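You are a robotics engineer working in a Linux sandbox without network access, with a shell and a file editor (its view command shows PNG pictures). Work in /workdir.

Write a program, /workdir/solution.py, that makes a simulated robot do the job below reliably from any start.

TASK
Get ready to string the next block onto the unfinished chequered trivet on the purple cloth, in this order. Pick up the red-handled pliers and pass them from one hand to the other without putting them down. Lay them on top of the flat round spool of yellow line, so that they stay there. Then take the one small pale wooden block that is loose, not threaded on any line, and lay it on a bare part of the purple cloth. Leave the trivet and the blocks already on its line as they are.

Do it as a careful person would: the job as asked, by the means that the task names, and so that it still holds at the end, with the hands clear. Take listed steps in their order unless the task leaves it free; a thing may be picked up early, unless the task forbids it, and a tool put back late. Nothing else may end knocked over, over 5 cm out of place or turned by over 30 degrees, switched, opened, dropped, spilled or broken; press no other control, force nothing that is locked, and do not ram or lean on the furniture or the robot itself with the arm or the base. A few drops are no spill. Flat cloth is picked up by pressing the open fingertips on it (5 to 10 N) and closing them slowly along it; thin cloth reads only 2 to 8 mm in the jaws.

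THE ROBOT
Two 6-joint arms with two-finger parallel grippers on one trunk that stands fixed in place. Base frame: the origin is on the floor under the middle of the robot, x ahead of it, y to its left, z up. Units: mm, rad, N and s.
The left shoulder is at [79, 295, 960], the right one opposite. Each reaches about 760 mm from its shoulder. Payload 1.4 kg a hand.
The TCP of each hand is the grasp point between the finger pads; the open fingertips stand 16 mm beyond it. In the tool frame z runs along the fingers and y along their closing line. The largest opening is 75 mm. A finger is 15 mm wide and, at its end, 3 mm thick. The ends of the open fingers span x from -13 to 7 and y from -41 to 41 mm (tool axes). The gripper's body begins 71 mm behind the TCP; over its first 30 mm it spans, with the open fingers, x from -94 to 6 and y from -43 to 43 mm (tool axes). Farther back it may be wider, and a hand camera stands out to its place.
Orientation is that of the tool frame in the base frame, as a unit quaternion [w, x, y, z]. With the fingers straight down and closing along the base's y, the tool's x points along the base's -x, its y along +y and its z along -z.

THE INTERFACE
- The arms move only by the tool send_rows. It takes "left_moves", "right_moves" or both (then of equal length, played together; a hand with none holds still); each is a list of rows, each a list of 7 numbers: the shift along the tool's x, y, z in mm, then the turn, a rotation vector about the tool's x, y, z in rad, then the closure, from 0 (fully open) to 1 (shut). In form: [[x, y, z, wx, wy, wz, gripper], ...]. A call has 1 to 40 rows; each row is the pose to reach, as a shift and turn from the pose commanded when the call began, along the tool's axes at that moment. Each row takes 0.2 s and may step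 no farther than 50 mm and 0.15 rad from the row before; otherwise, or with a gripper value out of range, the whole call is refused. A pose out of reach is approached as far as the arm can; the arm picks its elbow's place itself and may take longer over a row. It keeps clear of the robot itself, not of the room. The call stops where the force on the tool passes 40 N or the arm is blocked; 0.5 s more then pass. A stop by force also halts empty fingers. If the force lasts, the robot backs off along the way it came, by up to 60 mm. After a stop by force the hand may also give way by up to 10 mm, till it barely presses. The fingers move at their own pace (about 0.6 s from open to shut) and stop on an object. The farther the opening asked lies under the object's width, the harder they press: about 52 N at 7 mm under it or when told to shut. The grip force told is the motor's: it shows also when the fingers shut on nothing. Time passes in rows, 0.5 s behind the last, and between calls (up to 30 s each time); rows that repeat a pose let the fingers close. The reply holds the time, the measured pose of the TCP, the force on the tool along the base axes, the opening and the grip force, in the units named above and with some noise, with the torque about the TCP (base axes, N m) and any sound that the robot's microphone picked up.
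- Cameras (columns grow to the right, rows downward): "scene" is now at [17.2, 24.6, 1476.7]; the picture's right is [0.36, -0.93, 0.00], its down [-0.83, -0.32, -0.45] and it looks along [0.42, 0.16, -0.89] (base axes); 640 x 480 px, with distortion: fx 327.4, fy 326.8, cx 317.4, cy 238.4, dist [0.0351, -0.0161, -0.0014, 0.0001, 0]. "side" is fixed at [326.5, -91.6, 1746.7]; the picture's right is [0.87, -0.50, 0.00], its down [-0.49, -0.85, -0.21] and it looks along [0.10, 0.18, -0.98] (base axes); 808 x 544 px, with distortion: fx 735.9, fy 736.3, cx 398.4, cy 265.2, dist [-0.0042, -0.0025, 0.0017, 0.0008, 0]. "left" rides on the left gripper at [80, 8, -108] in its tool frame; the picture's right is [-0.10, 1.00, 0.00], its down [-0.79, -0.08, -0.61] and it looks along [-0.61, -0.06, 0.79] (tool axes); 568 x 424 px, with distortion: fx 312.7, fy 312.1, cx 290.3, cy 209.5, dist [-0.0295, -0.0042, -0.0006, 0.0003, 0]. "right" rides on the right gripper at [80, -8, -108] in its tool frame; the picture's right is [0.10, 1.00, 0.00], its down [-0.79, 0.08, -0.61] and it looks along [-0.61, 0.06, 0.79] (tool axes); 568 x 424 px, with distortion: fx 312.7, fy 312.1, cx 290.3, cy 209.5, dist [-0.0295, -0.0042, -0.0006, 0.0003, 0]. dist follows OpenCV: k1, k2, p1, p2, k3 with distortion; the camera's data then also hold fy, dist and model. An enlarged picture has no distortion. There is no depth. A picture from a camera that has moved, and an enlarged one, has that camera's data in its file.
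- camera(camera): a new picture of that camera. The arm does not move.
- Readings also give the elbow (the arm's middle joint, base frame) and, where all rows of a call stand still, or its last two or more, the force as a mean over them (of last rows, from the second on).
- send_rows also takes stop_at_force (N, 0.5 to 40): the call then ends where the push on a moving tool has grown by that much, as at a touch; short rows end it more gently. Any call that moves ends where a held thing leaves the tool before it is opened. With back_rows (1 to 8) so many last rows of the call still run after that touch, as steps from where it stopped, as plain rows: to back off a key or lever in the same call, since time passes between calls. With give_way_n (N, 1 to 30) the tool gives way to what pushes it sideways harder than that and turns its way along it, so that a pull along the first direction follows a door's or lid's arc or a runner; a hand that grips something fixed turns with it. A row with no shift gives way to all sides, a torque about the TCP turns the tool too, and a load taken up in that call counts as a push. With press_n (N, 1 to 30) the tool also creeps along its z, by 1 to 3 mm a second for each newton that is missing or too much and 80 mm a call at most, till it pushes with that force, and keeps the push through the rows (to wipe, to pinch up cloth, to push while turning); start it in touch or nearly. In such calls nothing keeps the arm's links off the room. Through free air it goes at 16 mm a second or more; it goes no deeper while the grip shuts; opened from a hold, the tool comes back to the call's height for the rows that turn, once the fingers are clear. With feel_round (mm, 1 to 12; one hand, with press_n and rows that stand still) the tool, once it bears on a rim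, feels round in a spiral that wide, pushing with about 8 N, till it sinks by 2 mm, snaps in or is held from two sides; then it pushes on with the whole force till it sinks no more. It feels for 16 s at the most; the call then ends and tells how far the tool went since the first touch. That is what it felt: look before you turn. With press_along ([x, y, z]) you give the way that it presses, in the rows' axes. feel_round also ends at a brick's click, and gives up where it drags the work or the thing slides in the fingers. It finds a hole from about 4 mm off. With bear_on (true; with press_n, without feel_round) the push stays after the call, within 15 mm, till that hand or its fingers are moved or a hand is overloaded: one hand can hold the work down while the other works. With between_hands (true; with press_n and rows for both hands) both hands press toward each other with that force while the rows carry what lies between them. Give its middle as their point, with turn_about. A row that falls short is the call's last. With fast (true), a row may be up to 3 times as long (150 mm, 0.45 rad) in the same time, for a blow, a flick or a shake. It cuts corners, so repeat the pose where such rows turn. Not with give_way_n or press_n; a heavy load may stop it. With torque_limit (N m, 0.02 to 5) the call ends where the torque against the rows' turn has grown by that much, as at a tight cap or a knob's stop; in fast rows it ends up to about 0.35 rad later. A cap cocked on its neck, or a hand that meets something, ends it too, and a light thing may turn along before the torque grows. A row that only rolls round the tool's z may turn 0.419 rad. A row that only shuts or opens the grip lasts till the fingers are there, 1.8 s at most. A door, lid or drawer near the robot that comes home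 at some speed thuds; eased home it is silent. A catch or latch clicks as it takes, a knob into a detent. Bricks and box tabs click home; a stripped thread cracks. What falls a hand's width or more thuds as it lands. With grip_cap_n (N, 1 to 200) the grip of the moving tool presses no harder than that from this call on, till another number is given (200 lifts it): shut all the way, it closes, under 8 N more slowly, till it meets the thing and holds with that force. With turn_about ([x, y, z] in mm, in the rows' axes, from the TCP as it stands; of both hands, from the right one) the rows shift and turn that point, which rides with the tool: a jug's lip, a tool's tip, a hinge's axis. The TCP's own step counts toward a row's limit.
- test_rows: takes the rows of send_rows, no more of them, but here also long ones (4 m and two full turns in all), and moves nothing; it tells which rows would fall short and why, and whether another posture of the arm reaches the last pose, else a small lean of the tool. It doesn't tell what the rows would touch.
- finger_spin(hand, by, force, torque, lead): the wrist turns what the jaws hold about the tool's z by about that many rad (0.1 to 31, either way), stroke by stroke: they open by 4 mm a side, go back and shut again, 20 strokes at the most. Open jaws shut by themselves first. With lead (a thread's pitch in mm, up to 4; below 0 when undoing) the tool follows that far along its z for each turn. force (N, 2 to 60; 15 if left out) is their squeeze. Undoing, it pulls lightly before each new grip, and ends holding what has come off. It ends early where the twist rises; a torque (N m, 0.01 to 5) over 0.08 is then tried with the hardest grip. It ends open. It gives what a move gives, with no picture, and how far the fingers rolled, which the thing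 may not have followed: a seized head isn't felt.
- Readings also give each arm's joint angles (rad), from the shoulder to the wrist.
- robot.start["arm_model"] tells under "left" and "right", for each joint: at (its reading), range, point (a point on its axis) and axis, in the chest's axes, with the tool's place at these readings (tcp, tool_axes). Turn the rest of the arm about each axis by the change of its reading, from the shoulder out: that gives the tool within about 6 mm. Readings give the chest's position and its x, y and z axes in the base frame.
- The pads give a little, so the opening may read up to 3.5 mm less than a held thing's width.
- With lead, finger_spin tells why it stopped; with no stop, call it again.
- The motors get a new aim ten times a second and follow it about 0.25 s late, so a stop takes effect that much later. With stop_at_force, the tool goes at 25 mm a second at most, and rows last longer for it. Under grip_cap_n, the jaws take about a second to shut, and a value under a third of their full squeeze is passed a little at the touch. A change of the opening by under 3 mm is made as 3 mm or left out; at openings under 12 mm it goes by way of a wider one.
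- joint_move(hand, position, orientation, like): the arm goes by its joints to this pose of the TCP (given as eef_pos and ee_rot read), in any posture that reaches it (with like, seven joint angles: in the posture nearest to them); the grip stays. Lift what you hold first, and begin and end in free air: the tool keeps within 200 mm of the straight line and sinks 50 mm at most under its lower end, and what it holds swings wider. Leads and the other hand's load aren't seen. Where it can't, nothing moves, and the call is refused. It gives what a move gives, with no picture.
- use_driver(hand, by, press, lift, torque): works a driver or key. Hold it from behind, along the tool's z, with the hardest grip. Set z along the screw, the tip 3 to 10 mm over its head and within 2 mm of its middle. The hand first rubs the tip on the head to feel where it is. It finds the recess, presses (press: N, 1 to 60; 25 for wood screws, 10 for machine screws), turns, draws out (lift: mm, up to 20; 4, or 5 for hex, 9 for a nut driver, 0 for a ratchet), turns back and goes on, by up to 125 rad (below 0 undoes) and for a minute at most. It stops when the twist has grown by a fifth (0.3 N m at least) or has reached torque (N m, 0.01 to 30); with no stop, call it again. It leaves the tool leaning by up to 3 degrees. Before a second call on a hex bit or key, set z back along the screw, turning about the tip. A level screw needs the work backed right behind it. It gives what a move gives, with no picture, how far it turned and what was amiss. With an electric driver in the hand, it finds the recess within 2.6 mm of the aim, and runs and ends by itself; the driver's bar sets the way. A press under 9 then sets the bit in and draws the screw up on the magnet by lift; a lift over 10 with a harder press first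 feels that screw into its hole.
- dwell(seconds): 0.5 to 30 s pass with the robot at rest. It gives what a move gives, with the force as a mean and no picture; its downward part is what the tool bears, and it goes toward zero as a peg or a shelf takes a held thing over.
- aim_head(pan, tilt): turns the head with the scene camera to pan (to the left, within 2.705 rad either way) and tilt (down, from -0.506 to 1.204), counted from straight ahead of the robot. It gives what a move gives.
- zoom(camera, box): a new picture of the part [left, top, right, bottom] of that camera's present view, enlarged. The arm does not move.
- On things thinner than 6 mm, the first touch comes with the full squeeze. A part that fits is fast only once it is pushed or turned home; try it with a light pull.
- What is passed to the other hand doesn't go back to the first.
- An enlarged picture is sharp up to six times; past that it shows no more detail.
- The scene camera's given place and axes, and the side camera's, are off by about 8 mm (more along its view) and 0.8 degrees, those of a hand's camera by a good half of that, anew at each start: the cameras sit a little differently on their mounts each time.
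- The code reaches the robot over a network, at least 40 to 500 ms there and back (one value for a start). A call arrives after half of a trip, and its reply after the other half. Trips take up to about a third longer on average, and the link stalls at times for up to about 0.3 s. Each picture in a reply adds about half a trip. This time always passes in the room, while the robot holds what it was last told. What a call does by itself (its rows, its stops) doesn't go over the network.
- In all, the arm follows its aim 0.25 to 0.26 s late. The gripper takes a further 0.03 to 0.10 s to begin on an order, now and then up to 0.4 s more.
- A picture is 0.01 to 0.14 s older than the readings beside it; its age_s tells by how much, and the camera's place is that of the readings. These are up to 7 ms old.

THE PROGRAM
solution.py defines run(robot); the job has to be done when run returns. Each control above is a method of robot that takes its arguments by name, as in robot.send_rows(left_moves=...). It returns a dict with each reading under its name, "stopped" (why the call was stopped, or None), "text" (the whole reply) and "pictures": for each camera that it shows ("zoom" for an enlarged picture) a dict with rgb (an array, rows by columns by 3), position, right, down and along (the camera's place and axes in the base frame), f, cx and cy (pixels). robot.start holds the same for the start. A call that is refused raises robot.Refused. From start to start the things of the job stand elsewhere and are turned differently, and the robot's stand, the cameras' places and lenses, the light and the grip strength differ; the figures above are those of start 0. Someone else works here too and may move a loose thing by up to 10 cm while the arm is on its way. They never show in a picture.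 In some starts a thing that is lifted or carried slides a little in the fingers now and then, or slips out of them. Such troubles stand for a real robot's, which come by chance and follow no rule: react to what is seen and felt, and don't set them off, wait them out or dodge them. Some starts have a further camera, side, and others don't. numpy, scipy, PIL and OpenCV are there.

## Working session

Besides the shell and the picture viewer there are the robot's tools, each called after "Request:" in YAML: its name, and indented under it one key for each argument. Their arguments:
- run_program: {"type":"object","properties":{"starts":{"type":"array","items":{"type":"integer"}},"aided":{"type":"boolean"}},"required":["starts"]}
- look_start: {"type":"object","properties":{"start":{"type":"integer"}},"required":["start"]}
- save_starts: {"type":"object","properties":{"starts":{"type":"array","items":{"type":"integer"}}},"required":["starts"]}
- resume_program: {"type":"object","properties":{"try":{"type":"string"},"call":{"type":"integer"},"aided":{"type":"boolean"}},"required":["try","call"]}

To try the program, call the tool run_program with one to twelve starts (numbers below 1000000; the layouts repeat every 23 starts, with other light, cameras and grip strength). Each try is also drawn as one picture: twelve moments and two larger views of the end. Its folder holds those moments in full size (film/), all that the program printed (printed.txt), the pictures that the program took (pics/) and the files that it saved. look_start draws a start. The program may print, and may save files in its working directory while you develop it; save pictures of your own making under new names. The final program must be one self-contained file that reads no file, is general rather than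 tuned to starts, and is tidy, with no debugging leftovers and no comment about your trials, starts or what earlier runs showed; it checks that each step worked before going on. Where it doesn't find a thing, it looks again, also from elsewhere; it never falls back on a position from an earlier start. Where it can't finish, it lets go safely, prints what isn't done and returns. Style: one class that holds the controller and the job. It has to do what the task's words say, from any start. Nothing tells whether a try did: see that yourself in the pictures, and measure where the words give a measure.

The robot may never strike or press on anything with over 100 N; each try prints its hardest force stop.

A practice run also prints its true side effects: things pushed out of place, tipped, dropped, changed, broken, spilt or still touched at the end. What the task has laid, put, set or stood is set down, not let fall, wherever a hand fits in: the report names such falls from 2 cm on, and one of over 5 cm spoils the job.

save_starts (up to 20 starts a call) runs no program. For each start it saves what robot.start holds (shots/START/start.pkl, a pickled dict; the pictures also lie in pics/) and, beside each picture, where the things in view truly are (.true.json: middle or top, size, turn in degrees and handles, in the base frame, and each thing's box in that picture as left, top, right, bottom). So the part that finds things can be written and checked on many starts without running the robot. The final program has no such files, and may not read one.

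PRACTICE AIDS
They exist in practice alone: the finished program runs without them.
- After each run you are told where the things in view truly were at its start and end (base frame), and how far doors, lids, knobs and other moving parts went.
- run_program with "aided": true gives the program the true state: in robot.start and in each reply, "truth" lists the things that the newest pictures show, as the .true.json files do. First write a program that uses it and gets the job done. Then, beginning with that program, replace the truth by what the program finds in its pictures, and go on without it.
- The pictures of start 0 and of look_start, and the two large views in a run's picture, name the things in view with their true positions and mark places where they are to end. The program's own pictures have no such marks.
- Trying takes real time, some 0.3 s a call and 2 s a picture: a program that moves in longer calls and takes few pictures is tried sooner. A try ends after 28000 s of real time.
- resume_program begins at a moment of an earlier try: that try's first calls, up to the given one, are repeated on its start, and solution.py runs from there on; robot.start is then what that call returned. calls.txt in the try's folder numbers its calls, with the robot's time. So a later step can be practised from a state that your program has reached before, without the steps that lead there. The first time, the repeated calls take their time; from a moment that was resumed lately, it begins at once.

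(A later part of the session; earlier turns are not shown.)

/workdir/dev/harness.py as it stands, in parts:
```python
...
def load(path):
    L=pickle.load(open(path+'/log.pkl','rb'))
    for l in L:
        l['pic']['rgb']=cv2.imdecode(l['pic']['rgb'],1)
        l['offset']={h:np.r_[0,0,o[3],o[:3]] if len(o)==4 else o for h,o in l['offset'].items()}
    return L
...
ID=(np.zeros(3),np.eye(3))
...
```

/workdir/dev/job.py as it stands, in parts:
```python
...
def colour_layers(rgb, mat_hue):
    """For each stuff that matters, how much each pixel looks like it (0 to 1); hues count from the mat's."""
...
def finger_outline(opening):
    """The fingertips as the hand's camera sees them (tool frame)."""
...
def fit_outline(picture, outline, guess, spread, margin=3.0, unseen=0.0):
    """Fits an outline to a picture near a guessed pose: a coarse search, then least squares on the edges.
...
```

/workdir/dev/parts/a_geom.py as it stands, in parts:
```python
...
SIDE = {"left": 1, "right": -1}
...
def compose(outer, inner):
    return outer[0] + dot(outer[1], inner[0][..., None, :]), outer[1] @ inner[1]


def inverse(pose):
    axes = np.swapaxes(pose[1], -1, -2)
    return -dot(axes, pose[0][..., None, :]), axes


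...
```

```bash
cd /workdir; cat > dev/t25.py <<'E'
import sys,glob; sys.path.insert(0,'/workdir/dev')
from harness import *
from multiprocessing import Pool
SIGHT=np.array([-0.55,0,0.83])
def fit(p,o,mode):
    if mode==0:
        f=job.fit_outline(p,o,ID,[6,5,8,0,0,0],1.5)
        for _ in range(3): f=job.fit_outline(p,o,f[0],[4,4,4,0,0,0],1.5)
        return f
    fs=[job.fit_outline(p,o,(d*SIGHT,np.eye(3)),[5,5,5,0,0,0],1.5) for d in(-12,0,12)]
    f=max(fs,key=lambda f:f[1])
    for _ in range(2): f=job.fit_outline(p,o,f[0],[4,4,4,0,0,0],1.5)
    return f
def one(d):
    L=load(d); res={}
    for i,l in enumerate(L):
        h=l['cam']
        if h not in SIDE or l['held'][h] or l['opening'][h]<=30 or len(res.get(h,[]))>=8: continue
        p=dict(l['pic']); p['pose']=compose(inverse(l['reading'][h]),p['pose']); p['layers']=colour_layers(p['rgb'],11)
        o=finger_outline(l['opening'][h]); a,b=fit(p,o,0),fit(p,o,1)
        res.setdefault(h,[]).append([*-a[0][0],a[1],*-b[0][0],b[1]])
    return ['%s %s A %s sd %.1f m %.2f | B %s sd %.1f m %.2f along %s'%(d[-3:],h[0],np.median(A[:,:3],0).round(1),A[:,2].std(),np.median(A[:,3]),np.median(A[:,4:7],0).round(1),A[:,6].std(),np.median(A[:,7]),(A[:,4:7]@SIGHT).round().astype(int)) for h,r in res.items() for A in [np.array(r)]]
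if __name__=='__main__':
  for r in Pool(2).map(one,sorted(sum([glob.glob('/workdir/runs/%s*'%p) for p in sys.argv[1:]],[]))): print('\n'.join(r))
E
time python dev/t25.py 021 019_start2
```

```text
rt2 l A [-1.  -0.3 -5.5] sd 1.3 m 0.90 | B [-1.  -0.3 -6.2] sd 1.6 m 0.90 along [-5 -5 -6 -5 -1 -3 -5 -3]
rt2 r A [ 1.5  0.5 -5.8] sd 0.3 m 1.10 | B [ 1.5  0.5 -5.9] sd 0.4 m 1.10 along [-6 -5 -6 -5 -6 -5]
t20 l A [-2.1  0.7  1.2] sd 1.1 m 1.01 | B [-2.2  0.8  0.5] sd 4.3 m 1.00 along [  3   1   1   4   1 -12   4   2]
t20 r A [-4.  -1.   1.8] sd 0.4 m 0.96 | B [-4.  -1.   1.8] sd 0.3 m 0.96 along [3 4 3 4 4 4]
t21 l A [-2.9 -2.9  3.7] sd 1.1 m 0.79 | B [-2.9 -2.9  3.7] sd 1.9 m 0.80 along [4 4 4 5 3 9 5 9]
t21 r A [2.2 2.2 5.8] sd 0.3 m 0.99 | B [2.2 2.2 5.8] sd 0.3 m 0.99 along [4 4 4 3 3 4]
t22 l A [-3.   5.5  1.2] sd 0.8 m 0.95 | B [-3.   5.4  1.3] sd 1.4 m 0.96 along [2 3 2 3 3 3 7 5]
t22 r A [ 2.3  7.7 -2.2] sd 0.3 m 0.83 | B [ 2.3  7.7 -2.3] sd 0.4 m 0.83 along [-3 -3 -3 -3 -3 -2]
106 l A [ 0.9 -0.7  0.5] sd 0.8 m 0.76 | B [ 0.9 -0.7  0.4] sd 0.7 m 0.76 along [-2  0  0  1  0]
106 r A [ 3.6 -0.9 -4.6] sd 0.3 m 0.96 | B [ 3.6 -0.9 -4.7] sd 0.3 m 0.96 along [-6 -6 -6 -6 -6]
107 l A [-8.   3.9 10.5] sd 0.9 m 1.09 | B [-8.   3.9 10.8] sd 0.7 m 1.08 along [13 13 13 13 13 14 14]
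107 r A [ 4.   6.1 -7.5] sd 0.9 m 0.83 | B [ 4.   6.1 -7.7] sd 1.3 m 0.84 along [ -9  -8  -9  -8 -10  -9  -8  -5]
108 l A [-6.  -0.2  3.3] sd 1.0 m 0.63 | B [-6.  -0.2  2.7] sd 1.8 m 0.64 along [ 6  5  5  4  4  8  8 10]
108 r A [ 0.4  0.4 -4. ] sd 0.5 m 0.96 | B [ 0.4  0.4 -4. ] sd 0.6 m 0.96 along [-4 -3 -4 -4 -3 -4]
109 l A [-1.2  2.   0. ] sd 0.4 m 0.85 | B [-1.1  2.  -0.4] sd 0.3 m 0.85 along [0 1 1 1 0 0 1 0]
109 r A [ 1.   3.  -6.2] sd 1.2 m 1.17 | B [ 1.   3.  -6.2] sd 1.3 m 1.17 along [-3 -6 -6 -6 -6 -5]
110 l A [-6.4  2.4  5.8] sd 1.0 m 1.02 | B [-6.4  2.2  5.6] sd 1.7 m 1.03 along [ 7  7  9 11  7  8 12  8]
110 r A [-4.8 -0.5  5.6] sd 0.5 m 1.16 | B [-4.8 -0.5  5.5] sd 0.5 m 1.16 along [7 7 7 7 7 8]
111 l A [-3.1  5.1  7.3] sd 1.0 m 0.75 | B [-3.3  4.8  7.1] sd 2.2 m 0.75 along [ 6 10  7  7 13]
111 r A [-6.7  1.8  3.6] sd 1.2 m 0.98 | B [-6.7  1.8  3.7] sd 1.2 m 0.98 along [7 7 6 6 7 7 9 9]
112 l A [-9.3 -4.1 14.7] sd 1.0 m 1.07 | B [-9.2 -4.1 14.6] sd 0.9 m 1.07 along [15 16 17 18 18 17 18 17]
112 r A [ 0.8  2.8 -4.7] sd 0.6 m 1.13 | B [ 0.8  2.8 -4.7] sd 0.6 m 1.13 along [-5 -5 -4 -4 -4 -5]
113 l A [-4.2 -0.1  8. ] sd 0.9 m 0.86 | B [-4.3 -0.1  8.1] sd 1.0 m 0.86 along [ 8  8  9 10  8 11  8  9]
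113 r A [ 1.5  7.8 -2. ] sd 0.9 m 1.21 | B [ 1.5  7.8 -2.1] sd 0.6 m 1.22 along [-3 -3 -3 -2 -3 -2]
114 l A [-1.   2.7 -0.6] sd 1.2 m 1.08 | B [-1.   2.7 -0.5] sd 1.1 m 1.08 along [-1  0  0  0  1 -1  2 -1]
114 r A [-2.5  2.7  7.6] sd 0.3 m 1.11 | B [-2.5  2.7  7.6] sd 0.5 m 1.11 along [7 7 8 8 8 9]
115 l A [ 1.5 -0.3  1.9] sd 0.9 m 0.93 | B [ 1.4 -0.3  2.4] sd 1.7 m 0.94 along [-2  3  2  0  1  1  2  5]
115 r A [-0.9  1.7  1.4] sd 0.4 m 1.07 | B [-0.9  1.7  1.4] sd 0.4 m 1.07 along [2 1 2 1 2 1]
116 l A [-5.5 -3.8 10.1] sd 0.6 m 0.97 | B [-5.6 -3.8 10.1] sd 0.6 m 0.97 along [10 11 11 11 12 12 12 12]
116 r A [-6.2 -1.2  4.7] sd 2.9 m 0.74 | B [-6.3 -1.2  4.8] sd 4.0 m 0.75 along [ 8  8  7  8  7 -4]
117 l A [ 6.3 -0.7 -3.6] sd 2.8 m 0.66 | B [ 7.3  0.1 -4.7] sd 1.9 m 0.66 along [ -8  -7  -7 -13  -8 -11  -7 -11]
117 r A [1.6 1.7 1.4] sd 0.0 m 1.18 | B [1.6 1.7 1.3] sd 0.0 m 1.18 along [0]
real	1m19.980s
user	2m33.699s
sys	0m2.359s
```

```bash
cd /workdir && wc -l dev/parts/*.py && cat dev/parts/d_motion.py
```

```text
  278 dev/parts/a_geom.py
   98 dev/parts/b_cam.py
  378 dev/parts/c_see.py
  401 dev/parts/d_motion.py
  160 dev/parts/e_plan.py
  261 dev/parts/f_job.py
 1576 total


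class Job:
    """Drives the robot through the job."""

    def __init__(self, robot):
        self.robot = robot
        self.state = robot.start
        self.command = {hand: self.reading(hand) for hand in SIDE}   # the pose that each arm was last told
        self.trim = {hand: np.zeros(6) for hand in SIDE}             # shift and turn that commands need on top
        self.offset = {hand: np.zeros(6) for hand in SIDE}           # true shift and turn against the reading
        self.mount = {hand: [] for hand in SIDE}                     # measurements of its camera's shift on the mount
        self.hue = {hand: MAT_HUE for hand in SIDE}                  # of the mat, in that hand's camera
        self.asked = {hand: FULL_OPENING for hand in SIDE}           # the opening last asked for
        self.held = {hand: None for hand in SIDE}                    # name and pose in the tool frame
        self.places = dict.fromkeys([*OUTLINES, "cloth"])            # poses of the lying things, None if unknown
        self.last_known = {}                                         # where each of them was last known to be
        self.seen_by = {}                                            # which hand last saw each of them
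        self.missed = {}                                             # where a hand last looked for each in vain
        self.setbacks = []                                           # tool poses at which something went wrong
        self.gape = 0.0                                              # how far open the pliers lie
        self.mat_yaw = 0.0
        self.eye = None                                              # where the map was seen from
        self.table = self.bare = self.trivet = self.clutter = np.zeros(MAP_SHAPE, bool)   # masks on the map
        self.relief = np.full(MAP_SHAPE, TABLE + CLUTTER_HEIGHT)     # top of whatever stands on the table
        self.free = np.zeros(MAP_SHAPE)                              # distance to those things and the table's edge
        self.off_clutter = np.zeros(MAP_SHAPE)                       # distance to those that are not part of the job
        self.taker = None                                            # the hand that the pliers were passed to
        self.laid = {"pliers": False, "block": False}

    # ------------------------------------------------------------------------------------------ the arms

    def reading(self, hand):
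        w, x, y, z = self.state[hand + "_ee_rot"]
        return np.array(self.state[hand + "_eef_pos"], float), Rotation.from_quat([x, y, z, w]).as_matrix()

    def joints(self, hand):
        return np.delete(np.array(self.state[hand + "_joint angles"], float), 2)

    def opening(self, hand):
        return self.state[hand + "_opening"]

    def pose(self, hand):
        """Where the hand is believed to be."""
        return offset_pose(self.reading(hand), self.offset[hand])

    def solve(self, hand, pose):
        """Joint readings at which the hand truly has this pose, and the room left to the arm's limits."""
        return solve_arm(hand, offset_pose(pose, -self.offset[hand]))

    def clearance(self, hand, q, opening, held, landing=False):
        """The least gap from the hand and what it holds to the table's things and the robot's own body.

        In landing, the fingertips and what they hold may rest on whatever is under them.
        """
        pose, (shoulder, elbow, wrist, knuckle) = forward(hand, q)
        pose = offset_pose(pose, self.offset[hand])
        hull = hand_hull(opening)
        body, feet = placed(pose, hull), placed(pose, np.vstack([fingertips(opening), span_of(held)]))
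        points = np.concatenate([body, feet], -2) - self.offset[hand][:3] * [1, 1, 0]
        housings = np.stack([wrist, knuckle], -2)
        underfoot = feet[..., 2] - on_map(self.relief, feet)
        gaps = [body[..., 2] - on_map(self.relief, body), np.where(landing & (underfoot > -3), np.inf, underfoot),
                housings[..., 2] - on_map(self.relief, housings) - 50, off_plate(points), off_plate(housings) - 50,
                off_segment(points, arm_base(hand) - 70 * UP, arm_base(hand)) - 60,
                off_segment(points, shoulder, elbow) - 45,
                off_segment(points[..., np.flatnonzero(hull[:, 0] > 40), :], elbow, wrist) - 40]
        return np.concatenate(gaps, -1).min(-1)

    def gap_to_other_arm(self, hand, q):
        pose, (_, elbow, wrist, knuckle) = forward(hand, q)
        own = np.vstack([hand_hull(self.opening(hand))[::3], fingertips(self.opening(hand)), span_of(self.held[hand])])
        points = np.concatenate([placed(pose, own), np.stack([wrist, knuckle, (elbow + wrist) / 2], -2)], -2)
        other = OTHER[hand]
        pose, chain = forward(other, self.joints(other))
        palm, camera_root, camera = placed(pose, np.array([[-35, 0, -45.0], [0, 0, -115], [95, 0, -115]]))
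        links = [(a, b, 75) for a, b in zip(chain, chain[1:] + (palm,))] + [(camera_root, camera, 35)]
        if self.held[other]:
            links.append((*placed(pose, span_of(self.held[other])[[0, -1]]), 40))
        return np.min([off_segment(points, a, b).min(-1) - radius for a, b, radius in links], 0)

    def send(self, hand, poses, **options):
        """Plays commanded poses as rows.  False if the call was stopped or fell short."""
        shifts, axes = compose(inverse(self.command[hand]), poses)
        rows = [np.zeros(6)]
        for goal in np.hstack([shifts, turn_of(axes)]):
            step = goal - rows[-1]
            parts = int(max(np.linalg.norm(step[:3]) / 48, np.linalg.norm(step[3:]) / 0.145)) + 1
            rows += list(np.linspace(rows[-1], goal, parts + 1)[1:])
        rows, closure = rows[:41], 1 - self.asked[hand] / FULL_OPENING
        moves = [[*map(float, row), closure] for row in rows[1:]]
        self.state = self.robot.send_rows(**{hand + "_moves": moves}, **options)
        for side in SIDE:
            if self.held[side] and self.opening(side) < 2.5:
                self.last_known[self.held[side][0]], self.held[side] = self.pose(side)[0], None
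        if self.state["stopped"]:
            self.command[hand], self.trim[hand] = self.reading(hand), np.zeros(6)
            return False
        reached, short = rows[-1], re.search(FELL_SHORT, self.state["text"])
        if short:
            reached, step = rows[int(short[1])], rows[int(short[1])] - rows[int(short[1]) - 1]
            sizes = np.linalg.norm(step.reshape(2, 3), axis=1) + [1, 0.01]
            missing = np.array([float(short[2]), float(short[3])]) / sizes
            reached = reached - min(missing.max(), 1) * step
        self.command[hand] = compose(self.command[hand], (reached[:3], turned(reached[3:])))
        return not short

    def follow(self, hand, path, pace, learn=True):
        """Follows a path of joint readings at about pace mm a row, easing in and out.

        Each joint is led by its friction's play and by the load's sag; what error is left trims later commands.
        """
        (positions, axes), _ = forward(hand, path)
        efforts = np.max([np.linalg.norm(np.diff(positions, axis=0), axis=1) / pace,
                          angle_between(axes[:-1], axes[1:]) / 0.08, np.abs(np.diff(path, axis=0)).max(1) / 0.08], 0)
        done = np.concatenate([[0], np.cumsum(efforts + 1e-6)])
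        legs = np.linspace(0, done[-1], int(done[-1] / 23) + 2)
        weight = WEIGHTS[self.held[hand][0]] if self.held[hand] else 0.0
        last, lead = path[0], np.zeros(6)
        for begin, end in zip(legs, legs[1:]):
            share = np.linspace(0, 1, int(1.5 * (end - begin)) + 3)[1:]
            at = begin + (end - begin) * share ** 2 * (3 - 2 * share)
            aims = np.stack([np.interp(at, done, joint) for joint in path.T], 1)
            for aim in aims:
                moves = np.abs(aim - last) > 2e-3
                lead, last = np.where(moves, np.sign(aim - last), lead), np.where(moves, aim, last)
                aim += lead * play(hand, aim) - sag(hand, aim, weight)
            if not self.send(hand, offset_pose(forward(hand, aims)[0], self.trim[hand])):
                return False
        if learn:
            position, reached = self.reading(hand)
            error = np.concatenate([positions[-1] - position, turn_of(axes[-1] @ reached.T)])
            limit = np.repeat([25, 0.08], 3)
            self.trim[hand] = np.clip(self.trim[hand] + 0.5 * error, -limit, limit)
        return True

    def line(self, hand, goal, pace=10, learn=True, start=None):
        """Goes straight to a pose, from the hand's own or from the one that it is pressing towards."""
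        position, axes = start or self.pose(hand)
        share = np.linspace(0, 1, 16)[:, None]
        path, room = self.solve(hand, (position + share * (goal[0] - position),
                                       turned(share * turn_of(goal[1] @ axes.T)) @ axes))
        return room[3:].min() > -2 and self.follow(hand, path, pace, learn)

    def travel(self, hand, goal):
        """Goes to a pose along a curve in joint space that keeps clear of everything, and a load over bare table."""
        start, (end, room) = self.joints(hand), self.solve(hand, goal)
        share = np.linspace(0, 1, 31)[:, None]
        bows = np.hstack([3 * share * (1 - share) ** 2, 3 * share ** 2 * (1 - share)])

        def paths(bends):
            return start + share * (end - start) + bows @ bends.reshape(-1, 2, 6)

        def gaps(q):
            return np.minimum(self.clearance(hand, q, self.opening(hand), self.held[hand]),
                              self.gap_to_other_arm(hand, q))

        def cost(bends):
            q = paths(bends)
            positions, gap = forward(hand, q)[0][0], gaps(q)
            fall = short_of(on_map(self.free, positions), 50) / 12 + (positions[..., 2] - TABLE) / 60
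            return (np.linalg.norm(np.diff(positions, axis=1), axis=2).sum(1) / 100
                    + np.linalg.norm(np.diff(q, axis=1), axis=2).sum(1) + bool(self.held[hand]) * fall.mean(1)
                    + (short_of(gap, 40) ** 2).mean(1) / 30 + short_of(gap.min(1), least + 4)
                    + short_of(joint_room(q), 6).mean(1) * 3 + short_of(joint_room(q), 0).max(1) * 5)

        if room < 0 or gaps(end) < -8:
            return False
        least = min(gaps(np.stack([start, end])).min(), 28) - 8
        for spread in (0.2, 0.7):
            path = paths(minimise(cost, np.zeros(12), spread, rounds=12, count=80)[0])[0]
            if gaps(path).min() >= least:
                return self.follow(hand, path, 16 if self.held[hand] else 30)
        return False

    def rise(self, hand):
        """Draws the hand back from the table, as far as it needs to and has room to."""
        distances = np.arange(0, 91, 10.0)
        poses = backed_off(self.pose(hand), distances)
        q, room = self.solve(hand, poses)
        gap = self.clearance(hand, q, self.opening(hand), self.held[hand])
        goal = cheapest(short_of(gap, 50) + 10 * short_of(room, 1) + 2 * short_of(room, 8) + distances / 100, poses)[1]
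        return np.linalg.norm(goal[0] - poses[0][0]) < 1 or self.line(hand, goal, pace=7)

    def park(self, hand):
        """Takes an empty hand out of the way of the other one and of the head's view."""
        position, yaw = PARKING[hand]
        if not self.held[hand] and np.linalg.norm(self.pose(hand)[0] - position) > 40:
            self.rise(hand)
            self.travel(hand, (position, pointing_down(yaw, 0.1)))

    def grip(self, hand, opening, force=200):
        """Sets the opening and waits for the fingers."""
        self.asked[hand] = float(np.clip(opening, 0, FULL_OPENING))
        position, axes = self.command[hand]
        self.send(hand, (position[None], axes[None]), grip_cap_n=force)

    # ------------------------------------------------------------------------------------------ the cameras

    def picture(self, camera, box=None):
        reply = self.robot.camera(camera=camera) if box is None else self.robot.zoom(camera=camera, box=box)
        picture = dict(reply["pictures"][camera if box is None else "zoom"])
        axes = np.stack([picture["right"], picture["down"], picture["along"]], 1)
        picture["pose"] = np.array(picture["position"], float), turned(turn_of(axes))
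        return picture

    def hand_picture(self, hand):
        """A picture of a hand's camera, posed in the tool frame.  Open fingers show how the camera truly sits."""
        picture = self.picture(hand)
        if not self.holder("pliers"):
            self.hue[hand] = hue_of_mat(picture["rgb"], self.hue[hand])
        picture["layers"] = colour_layers(picture["rgb"], self.hue[hand])
        position, axes = picture["pose"] = compose(inverse(self.reading(hand)), picture["pose"])
        if self.opening(hand) > 30 and not self.held[hand]:
            (shift, _), match, _ = fit_outline(picture, finger_outline(self.opening(hand)), (np.zeros(3), np.eye(3)),
                                               [4, 4, 4, 0, 0, 0], 1.5)
            if match > 0.5:
                self.mount[hand].append(-shift)
        picture["pose"] = position + np.median(self.mount[hand] or [np.zeros(3)], 0), axes
        return hidden(picture, gripper_pieces(self.opening(hand)))

    def look(self, hand):
        """A hand picture of the table, placed in the base frame after levelling the hand by the mat's weave."""
        picture = self.hand_picture(hand)
        if self.held[hand]:
            self.check_grip(hand, picture)
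            picture = hidden(picture, pieces_of(self.held[hand]))
        flat = distance_from(~(self.table | BY_PLATE)) > DRAPE
        self.offset[hand] = weave_offset(picture, self.reading(hand), self.mat_yaw, flat, self.offset[hand])
        return dict(picture, pose=compose(self.pose(hand), picture["pose"]))

    def check_grip(self, hand, picture):
        """Measures how held pliers sit in the fingers, for they may slide or swing."""
        name, pose = self.held[hand] or (None, None)
        if name == "pliers":
            for seen, match, share in fit_held_pliers(picture, pose, [4, 4, 4, 0.05, 0.06, 0.1], pads_on(pose)):
                if match > 0.65 and share > 0.25 and (np.abs(pads_on(seen)) < [90, 7, 18]).all():
                    self.held[hand] = name, seen
                    break

    def survey(self):
        """Maps the table with the head's camera and notes where the things lie."""
        for hand in SIDE:
            self.park(hand)
        self.state = self.robot.aim_head(pan=0.25, tilt=1.0)
        pictures = [self.picture("scene")]
        for column, row in project(pictures[0], SURVEY_SPOTS).astype(int).tolist():
            pictures.append(self.picture("scene", [column - 110, row - 82, column + 110, row + 83]))
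        plan = plan_view(pictures)
        plan["layers"] = colour_layers(plan["rgb"], hue_of_mat(plan["rgb"], MAT_HUE))
        mat = largest(grown(blur(plan["layers"]["mat"], 2.5) > 0.5, -2))
        if self.eye is None:
            self.eye, self.mat_yaw = plan["pose"][0], weave_yaw(plan, mat)
            self.table = filled(largest(grown(mat, -8)), convex=True)
        plan = masked(plan, BY_PLATE & ~grown(grown(mat, 16), -14))
        self.places["cloth"] = self.places["cloth"] or self.find_cloth(plan)
        if not any(self.held.values()):
            things = filled(grown(self.table, -14) & ~grown(mat, 2)) & ~grown(self.bare | self.trivet, 6)
            self.clutter = grown(grown(things, -8), 8)
        self.seen_by.clear()
        self.note("spool", self.find(plan, "spool", self.where("spool")) or self.places["spool"])
        if not self.holder("pliers"):
            pliers = self.find(plan, "pliers", self.where("pliers"))
            if self.laid["pliers"] and pliers and self.off_centre(pliers) > WELL_LAID + 10:
                self.laid = dict.fromkeys(self.laid, False)
            self.note("pliers", pliers or self.laid["pliers"] and self.places["pliers"] or None)
        if not self.holder("block"):
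            self.note("block", self.find(plan, "block", self.where("block")))

    def find_cloth(self, picture):
        """Maps the cloth and what lies on it, if all of it is in view.  Gives its barest spot, or None."""
        purple = blur(np.nan_to_num(sample(picture, picture["layers"]["cloth"], MAP_GRID)), 1) > 0.4
        cloth = filled(largest(grown(purple, 2)), convex=True)
        if cloth.sum() * MAP_CELL ** 2 < 0.85 * CLOTH_AREA:
            return None
        self.bare, self.trivet = cloth & purple, grown(grown(cloth & ~purple, -3), 3)
        room = np.minimum(distance_from(~self.bare), distance_from(self.trivet) - 3)
        return best_spot(blur(room, 4)) + 2 * UP, np.eye(3)

    def find(self, picture, name, where):
        """The pose of a thing in a picture, or None.  Once passed, the pliers may also lie on the spool."""
        if name == "cloth":
            return self.find_cloth(picture)
        spool = self.places["spool"]
        if name == "pliers" and self.taker and spool:
            pliers = find_thing(picture, name, where & grown(footprint("spool", spool), 40), spool[0][2])
            if pliers and self.off_centre(pliers) < SPOOL_RADIUS:
                return pliers
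        pose = find_thing(picture, name, where)
        if pose and name == "pliers":
            self.gape = gape_of(picture, pose)
        return pose

    def off_centre(self, pliers):
        """How far the pliers' balance point is from the middle of the spool's top; inf if they lie lower."""
        spool = self.places["spool"][0]
        return level_distance(placed(pliers, BALANCE["pliers"][None])[0], spool) if pliers[0][2] > spool[2] else np.inf

    def where(self, name):
        """The part of the map where it is worth looking for a thing."""
        near = within(arm_base("left"), 790) | within(arm_base("right"), 790)
        where = near & (distance_from(self.table) < 60) & ~grown(self.trivet, 3)
        if name == "block":
            where &= self.table & ~self.clutter & (distance_from(self.trivet) > 14)
            for other in ("spool", "pliers"):
                if self.places[other]:
                    where &= ~footprint(other, self.places[other])
        return where

    def note(self, name, pose):
        """Puts a thing on the map, or takes it off, and works out the relief anew."""
        self.places[name] = pose
        if pose:
            self.last_known[name] = pose[0]
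        if pose and name in ("spool", "pliers"):
            self.clutter = grown(grown(self.clutter & (distance_from(footprint(name, pose)) > 18), -8), 8)
        raised = MAP_GRID + CLUTTER_HEIGHT * UP - self.eye
        rims = on_map(self.clutter, self.eye + raised * (TABLE - self.eye[2]) / raised[..., 2:])
        solids = [(self.trivet, 11), (self.clutter | rims, CLUTTER_HEIGHT)]
        if "spool" in self.last_known:
            solids.append((within(self.last_known["spool"], SPOOL_RADIUS), SPOOL_HEIGHT))
        if self.laid["pliers"]:
            solids.append((footprint("pliers", self.places["pliers"]), SPOOL_HEIGHT + 2 * PLIERS_HALF_HEIGHT))
        distances = [distance_from(mask) for mask, _ in solids]
        self.relief = TABLE + np.max([height * (distance < 4 + height / 4)
                                      for distance, (_, height) in zip(distances, solids)], 0)
        self.off_clutter = distances[1]
        self.free = np.min(distances + [0.6 * (distance_from(~self.table) - DRAPE)], 0)

    def lookouts(self, hand, name):
        """Poses from which a hand sees the table piece by piece, beginning where a thing was last known to be."""
        spots = level_grid(MAP_ORIGIN + 70, 150, (9, 6), TABLE).reshape(-1, 3)
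        spots = spots[on_map(self.table, spots) & (level_distance(spots, arm_base(hand)) < 720)]
        first = self.last_known.get(name, arm_base(hand) + [180, 0, 0]) * [1, 1, 0] + TABLE * UP
        veer, tilt, distance = grid_of([0, -0.6, 0.6], np.radians(np.arange(-40, 46, 5)), [130, 170])
        for spot in [first, *spots[np.argsort(level_distance(spots, first))][:7]]:
            away = spot - arm_base(hand)
            axes = pointing_down(np.arctan2(away[1], away[0]) + veer, tilt)
            poses = spot - distance[:, None] * axes[..., 2], axes
            q, room = self.solve(hand, poses)
            gap = self.clearance(hand, q, self.opening(hand), self.held[hand])
            awkward = veer ** 2 + (tilt + 0.2) ** 2 - distance / 200
            cost, pose = cheapest(np.where((room > 6) & (gap > 35), awkward, np.inf), poses)
            if cost < np.inf:
                yield spot, pose

    def locate(self, name):
        """Finds a thing that is not on the map: from the head and, failing that, from the hands."""
        if not self.places[name]:
            self.survey()
        spot = self.last_known.get(name, SURVEY_SPOTS[0])
        hands = sorted(SIDE, key=lambda side: level_distance(spot, arm_base(side)))
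        for hand in [side for side in hands if self.held[side]] or hands:
            for spot, pose in self.lookouts(hand, name):
                if self.places[name]:
                    return True
                if self.travel(hand, pose):
                    self.note(name, self.find(self.look(hand), name, self.where(name) & within(spot, 220)))
            if not self.places[name]:
                self.park(hand)
        return bool(self.places[name])

    def align(self, expected, seen):
        """Shifts the hands against the map, so that a thing seen from one of them is where the map has it."""
        for hand in SIDE:
            self.offset[hand][:2] += (expected[0] - seen[0])[:2]

    def sight(self, hand, name):
        """Looks at a thing or a place from a hand and notes where it is.  False if it is not to be seen.

        At a hand's first sight, a small difference from the map is put down to the cameras, not to the thing.
        A rough likeness will do for a thing that this hand has seen already, or that the head has found there twice.
        """
        picture, expected = self.look(hand), self.places[name]
        first, self.seen_by[name] = self.seen_by.get(name) != hand, hand
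        if name == "table":
            return True
        if name == "cloth":
            seen = track_cloth(picture, self.bare, expected)
            if seen:
                self.align(expected, seen)
            elif first:
                self.note(name, None)
            return bool(self.places[name])
        if not first and share_in_view(picture, name, expected) < LEAST_SHARE[name]:
            return True
        seen = track_thing(picture, name, expected, 14 if first else 6)
        if not seen:
            seen = self.find(picture, name, self.where(name) & within(expected[0], 170))
        if not seen:
            twice = name in self.missed and level_distance(self.missed[name], expected[0]) < 10
            self.missed[name] = expected[0]
            if (twice or not first) and seems_there(picture, name, expected):
                return True
        if seen and name == "pliers":
            self.gape = gape_of(picture, seen)
        if seen and first and level_distance(seen[0], expected[0]) < 34:
            self.align(expected, seen)
            seen = np.append(expected[0][:2], seen[0][2]), seen[1]
        self.note(name, seen)
        return bool(seen)
```

```bash
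cd /workdir && cat dev/parts/f_job.py
```

```text
    # ------------------------------------------------------------------------------------------ taking and laying

    def holder(self, name):
        return next((hand for hand in SIDE if self.held[hand] and self.held[hand][0] == name), None)

    def come_down(self, hand, name, planner):
        """Lands a hand as the planner has it for a thing or a place, looking afresh at each stage.

        Gives the plan that was followed, or None with the hand up again.
        """
        self.park(OTHER[hand])
        loaded = bool(self.held[hand])
        for attempt in range(5):
            place, held = self.places[name], self.held[hand]
            plan = cost, goal, opening, *_ = planner(hand, place)
            if cost == np.inf:
                break
            if not loaded and opening != self.asked[hand]:
                self.grip(hand, opening)
            hover, (position, axes) = backed_off(goal, HOVER), self.pose(hand)
            there = attempt and np.linalg.norm(hover[0] - position) < 45 and angle_between(hover[1], axes) < 0.35
            going = there or self.travel(hand, hover) and self.sight(hand, name)
            if going and attempt:       # the first plan only serves to get a close look
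                if self.descend(hand, name, goal, place, held):
                    return plan
                going = self.rise(hand) and self.places[name] and self.sight(hand, name)
            if attempt or not going:
                self.setbacks.append(goal)
            if not going or loaded != bool(self.held[hand]):
                break
        self.rise(hand)
        return None

    def descend(self, hand, name, planned, place, held):
        """Goes down in stages, following the thing, till the hand bears lightly.

        The goal was planned for this place and load.  False if it no longer fits them, or was missed.
        """
        def followed():
            now = self.places[name]
            position = planned[0] + now[0] - place[0]
            if name == "pliers":
                position = compose(now, compose(inverse(place), planned))[0]
            swung = name != "spool" and angle_between(now[1], place[1]) > 0.3
            slid = held and not self.holds_as(hand, held)
            return None if swung or slid or level_distance(position, planned[0]) > 14 else (position, planned[1])

        goal = followed()
        for distance, pace in ((40, 8), (18, 4), (0, 4)):
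            moved = goal and (self.line(hand, backed_off(goal, distance), pace) if distance else self.land(hand, goal))
            goal = moved and self.sight(hand, name) and followed()
        return bool(goal) and level_distance(self.pose(hand)[0], goal[0]) < 9 and self.pose(hand)[0][2] < goal[0][2] + 12

    def land(self, hand, goal):
        """Presses down at a pose.  Where nothing holds the soft arm up, the hand is higher than believed."""
        aim = goal[0] - PRESS * UP, goal[1]
        for correction in (0, 5, 5):
            self.offset[hand][2] += correction
            if not self.line(hand, aim, pace=4, learn=False):
                return False
            if self.pose(hand)[0][2] > aim[0][2] + 2.5:
                break
        return True

    def holds_as(self, hand, held):
        """Whether the hand still holds its load about as it did."""
        return bool(self.held[hand]) and np.abs(span_of(self.held[hand]) - span_of(held)).max() < 12

    def ease(self, hand):
        """Takes the push off a hand that has landed, so that its fingers drag nothing as they move."""
        position, axes = self.pose(hand)
        self.line(hand, (position + EASE * UP, axes), pace=4, learn=False, start=(position - PRESS * UP, axes))

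    def pick_up(self, hand, name, planner, force):
        if not self.come_down(hand, name, planner):
            return False
        if on_map(distance_from(self.bare), placed(self.pose(hand), fingertips(self.opening(hand)))).min() < 20:
            self.ease(hand)
        position, axes = compose(inverse(self.pose(hand)), self.places[name])
        wide = self.asked[hand]
        self.grip(hand, 0, force)
        if self.opening(hand) < {"pliers": 18, "block": 3}[name]:
            self.setbacks.append(self.pose(hand))
            self.grip(hand, wide)
            self.rise(hand)
            return False
        self.held[hand] = name, (position - [0, placed((position, axes), HULLS[name]).mean(0)[1], 0], axes)
        self.note(name, None)
        self.rise(hand)
        if self.held[hand]:
            self.look(hand)
        return bool(self.held[hand])

    def put_down(self, hand, place):
        """Sets what the hand holds down on a place and draws back.  Gives the pose that it was left in, or None."""
        if not self.come_down(hand, place, self.laying):
            return None
        pose = compose(self.pose(hand), self.held[hand][1])
        self.release(hand)
        return pose

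    def release(self, hand):
        """Lets go of a load that has landed, opening only a little till the fingers are clear."""
        landed, opening = self.pose(hand), self.opening(hand)
        self.ease(hand)
        self.held[hand] = None
        self.grip(hand, opening + RELEASE)
        self.line(hand, backed_off(landed, 12), pace=4)
        self.grip(hand, opening + RELEASE + 12)
        self.rise(hand)

    def hand_over(self, giver, taker):
        """The giver holds the pliers out; the taker grips them from their far face and draws them away."""
        self.park(taker)
        self.grip(taker, FULL_OPENING)
        offered = self.held[giver][1]
        grip = self.taking(taker, pads_on(offered)[0], np.arcsin(offered[1][2, 0]))[1]
        offer = self.meeting(giver, taker, grip)
        self.setbacks.append(offer)         # should it come to another try, that will be made differently
        if not self.travel(giver, offer):
            return
        self.check_grip(giver, self.hand_picture(giver))
        if not self.held[giver]:
            return
        pliers = compose(compose(self.pose(giver), self.held[giver][1]), TURNED_OVER)
        if not self.travel(taker, compose(pliers, backed_off(grip, STAND_OFF))):
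            return
        seen = self.close_in(taker, grip, pliers)
        if seen:
            self.held[taker], self.held[giver], self.taker = ("pliers", seen), None, taker
            pliers = compose(self.pose(taker), seen)
        self.grip(giver if seen else taker, FULL_OPENING)
        self.line(taker, compose(pliers, backed_off(compose(inverse(pliers), self.pose(taker)), HOVER)), pace=7)
        self.check_grip(taker, self.hand_picture(taker))

    def close_in(self, taker, grip, pliers):
        """Comes up to offered pliers by the hand's own camera and grips them.  Gives their pose in it, or None."""
        offer, spread = self.held[OTHER[taker]], np.repeat([15, 0.1], 3)
        pivot = pads_on(offer[1]) * [1, -1, -1]
        for distance in (55, 26, 0, 0, 0, 0):
            seen, match, _ = fit_held_pliers(self.hand_picture(taker), compose(inverse(self.pose(taker)), pliers),
                                             spread, pivot)[0]
            if match < 0.58 or not self.held[OTHER[taker]]:
                break
            pliers, spread = compose(self.pose(taker), seen), np.repeat([4, 0.03], 3)
            if (np.abs(inverse(seen)[0] - grip[0]) < [6, 4, 3]).all():
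                self.grip(taker, 0)
                return seen if self.opening(taker) > (20 if grip[0][0] > 30 else 43) else None
            if not self.line(taker, compose(pliers, backed_off(grip, distance)), pace=6):
                break
        return None

    def pull_block(self):
        """Slides a block that is too far for a grasp nearer."""
        hand = min(SIDE, key=lambda side: self.block_pull(side, self.places["block"])[0])
        plan = self.come_down(hand, "block", self.block_pull)
        if not plan:
            return False
        (position, axes), way, block = self.pose(hand), plan[3], self.places["block"]
        pressed = position - 1.5 * PRESS * UP
        self.line(hand, (pressed + way, axes), pace=4, learn=False, start=(pressed, axes))
        self.rise(hand)
        picture = self.look(hand)
        self.note("block", find_thing(picture, "block", self.where("block") & within(block[0] + way / 2, 110)))
        return bool(self.places["block"])

    def hand_for_block(self):
        """The hand that is to take the block, once it has been brought within easy reach; None if it is lost."""
        for pulls in range(5):
            cost, hand = min((self.block_grasp(side, self.places["block"])[0], side) for side in SIDE)
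            if cost < 4.5 + 3 * pulls or not self.pull_block():
                break
        return hand if self.places["block"] else None

    # ------------------------------------------------------------------------------------------ the job

    def pass_pliers(self):
        giver = self.holder("pliers")
        if not giver:
            if not self.locate("pliers"):
                return
            if self.places["block"] and level_distance(self.places["block"][0], self.places["spool"][0]) < 160:
                self.hand_for_block()       # once on the spool, the pliers would be in the way of sliding it
            giver = min(SIDE, key=lambda hand: self.pliers_grasp(hand, self.places["pliers"])[0]
                        + min(self.taking(OTHER[hand], 50, 0.2)[0], 100))
            if not self.pick_up(giver, "pliers", self.pliers_grasp, 200):
                return
        self.hand_over(giver, OTHER[giver])

    def lay_pliers(self):
        hand = self.taker
        if not (self.held[hand] or self.locate("pliers") and self.pick_up(hand, "pliers", self.pliers_grasp, 200)):
            return
        left_as = self.put_down(hand, "spool")
        if left_as:
            level = lying(*left_as[0][:2], yaw_of(left_as), self.places["spool"][0][2] + PLIERS_HALF_HEIGHT)
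            pliers = track_thing(self.look(hand), "pliers", level, 8)
            self.laid["pliers"] = bool(pliers) and self.off_centre(pliers) < WELL_LAID
            self.note("pliers", pliers)
            self.survey()

    def lay_block(self):
        hand = self.holder("block")
        if not hand:
            if not self.locate("block"):
                return
            hand = self.hand_for_block()
            if not (hand and self.pick_up(hand, "block", self.block_grasp, 25)):
                return
        left_as = self.put_down(hand, "cloth")
        if left_as:
            block = track_thing(self.look(hand), "block", lying(*left_as[0][:2], yaw_of(left_as), TABLE + 6), 6)
            self.survey()
            block = self.places["block"] or block
            self.laid["block"] = self.laid["pliers"] and bool(block) and on_map(self.bare, block[0])

    def let_go(self):
        """Sets down whatever a hand still holds on the freest part of the table near it or, failing that, below it."""
        for hand in SIDE:
            for reach in (430, 560):
                if self.held[hand]:
                    off_reach = np.abs(level_distance(MAP_GRID, arm_base(hand)) - reach)
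                    self.places["table"] = best_spot(np.minimum(self.free, 100) - off_reach), np.eye(3)
                    self.put_down(hand, "table")
            if self.held[hand]:
                position, axes = self.pose(hand)
                feet = placed((position, axes), np.vstack([span_of(self.held[hand]), hand_hull(self.opening(hand))]))
                drop = (feet[:, 2] - on_map(self.relief, feet)).min() + PRESS
                self.line(hand, (position - drop * UP, axes), pace=5, learn=False)
                self.release(hand)

    def steps_left(self):
        steps = [(self.taker, self.pass_pliers, "pass the pliers from one hand to the other"),
                 (self.laid["pliers"], self.lay_pliers, "lay the pliers on the spool"),
                 (self.laid["block"], self.lay_block, "lay the loose block on the cloth")]
        return [(step, words) for done, step, words in steps if not done]

    def work(self):
        for hand in SIDE:
            self.hand_picture(hand)
        tries = {}
        while self.steps_left():
            step, words = self.steps_left()[0]
            tries[words] = tries.get(words, 0) + 1
            if tries[words] > TRIES:
                break
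            try:
                if self.locate("cloth") and self.locate("spool"):
                    step()
            except self.robot.Refused as refusal:
                print("A call was refused:", refusal)
        self.let_go()
        for hand in SIDE:
            self.park(hand)
        for _, words in self.steps_left():
            print("Not done:", words)


def run(robot):
    Job(robot).work()
```

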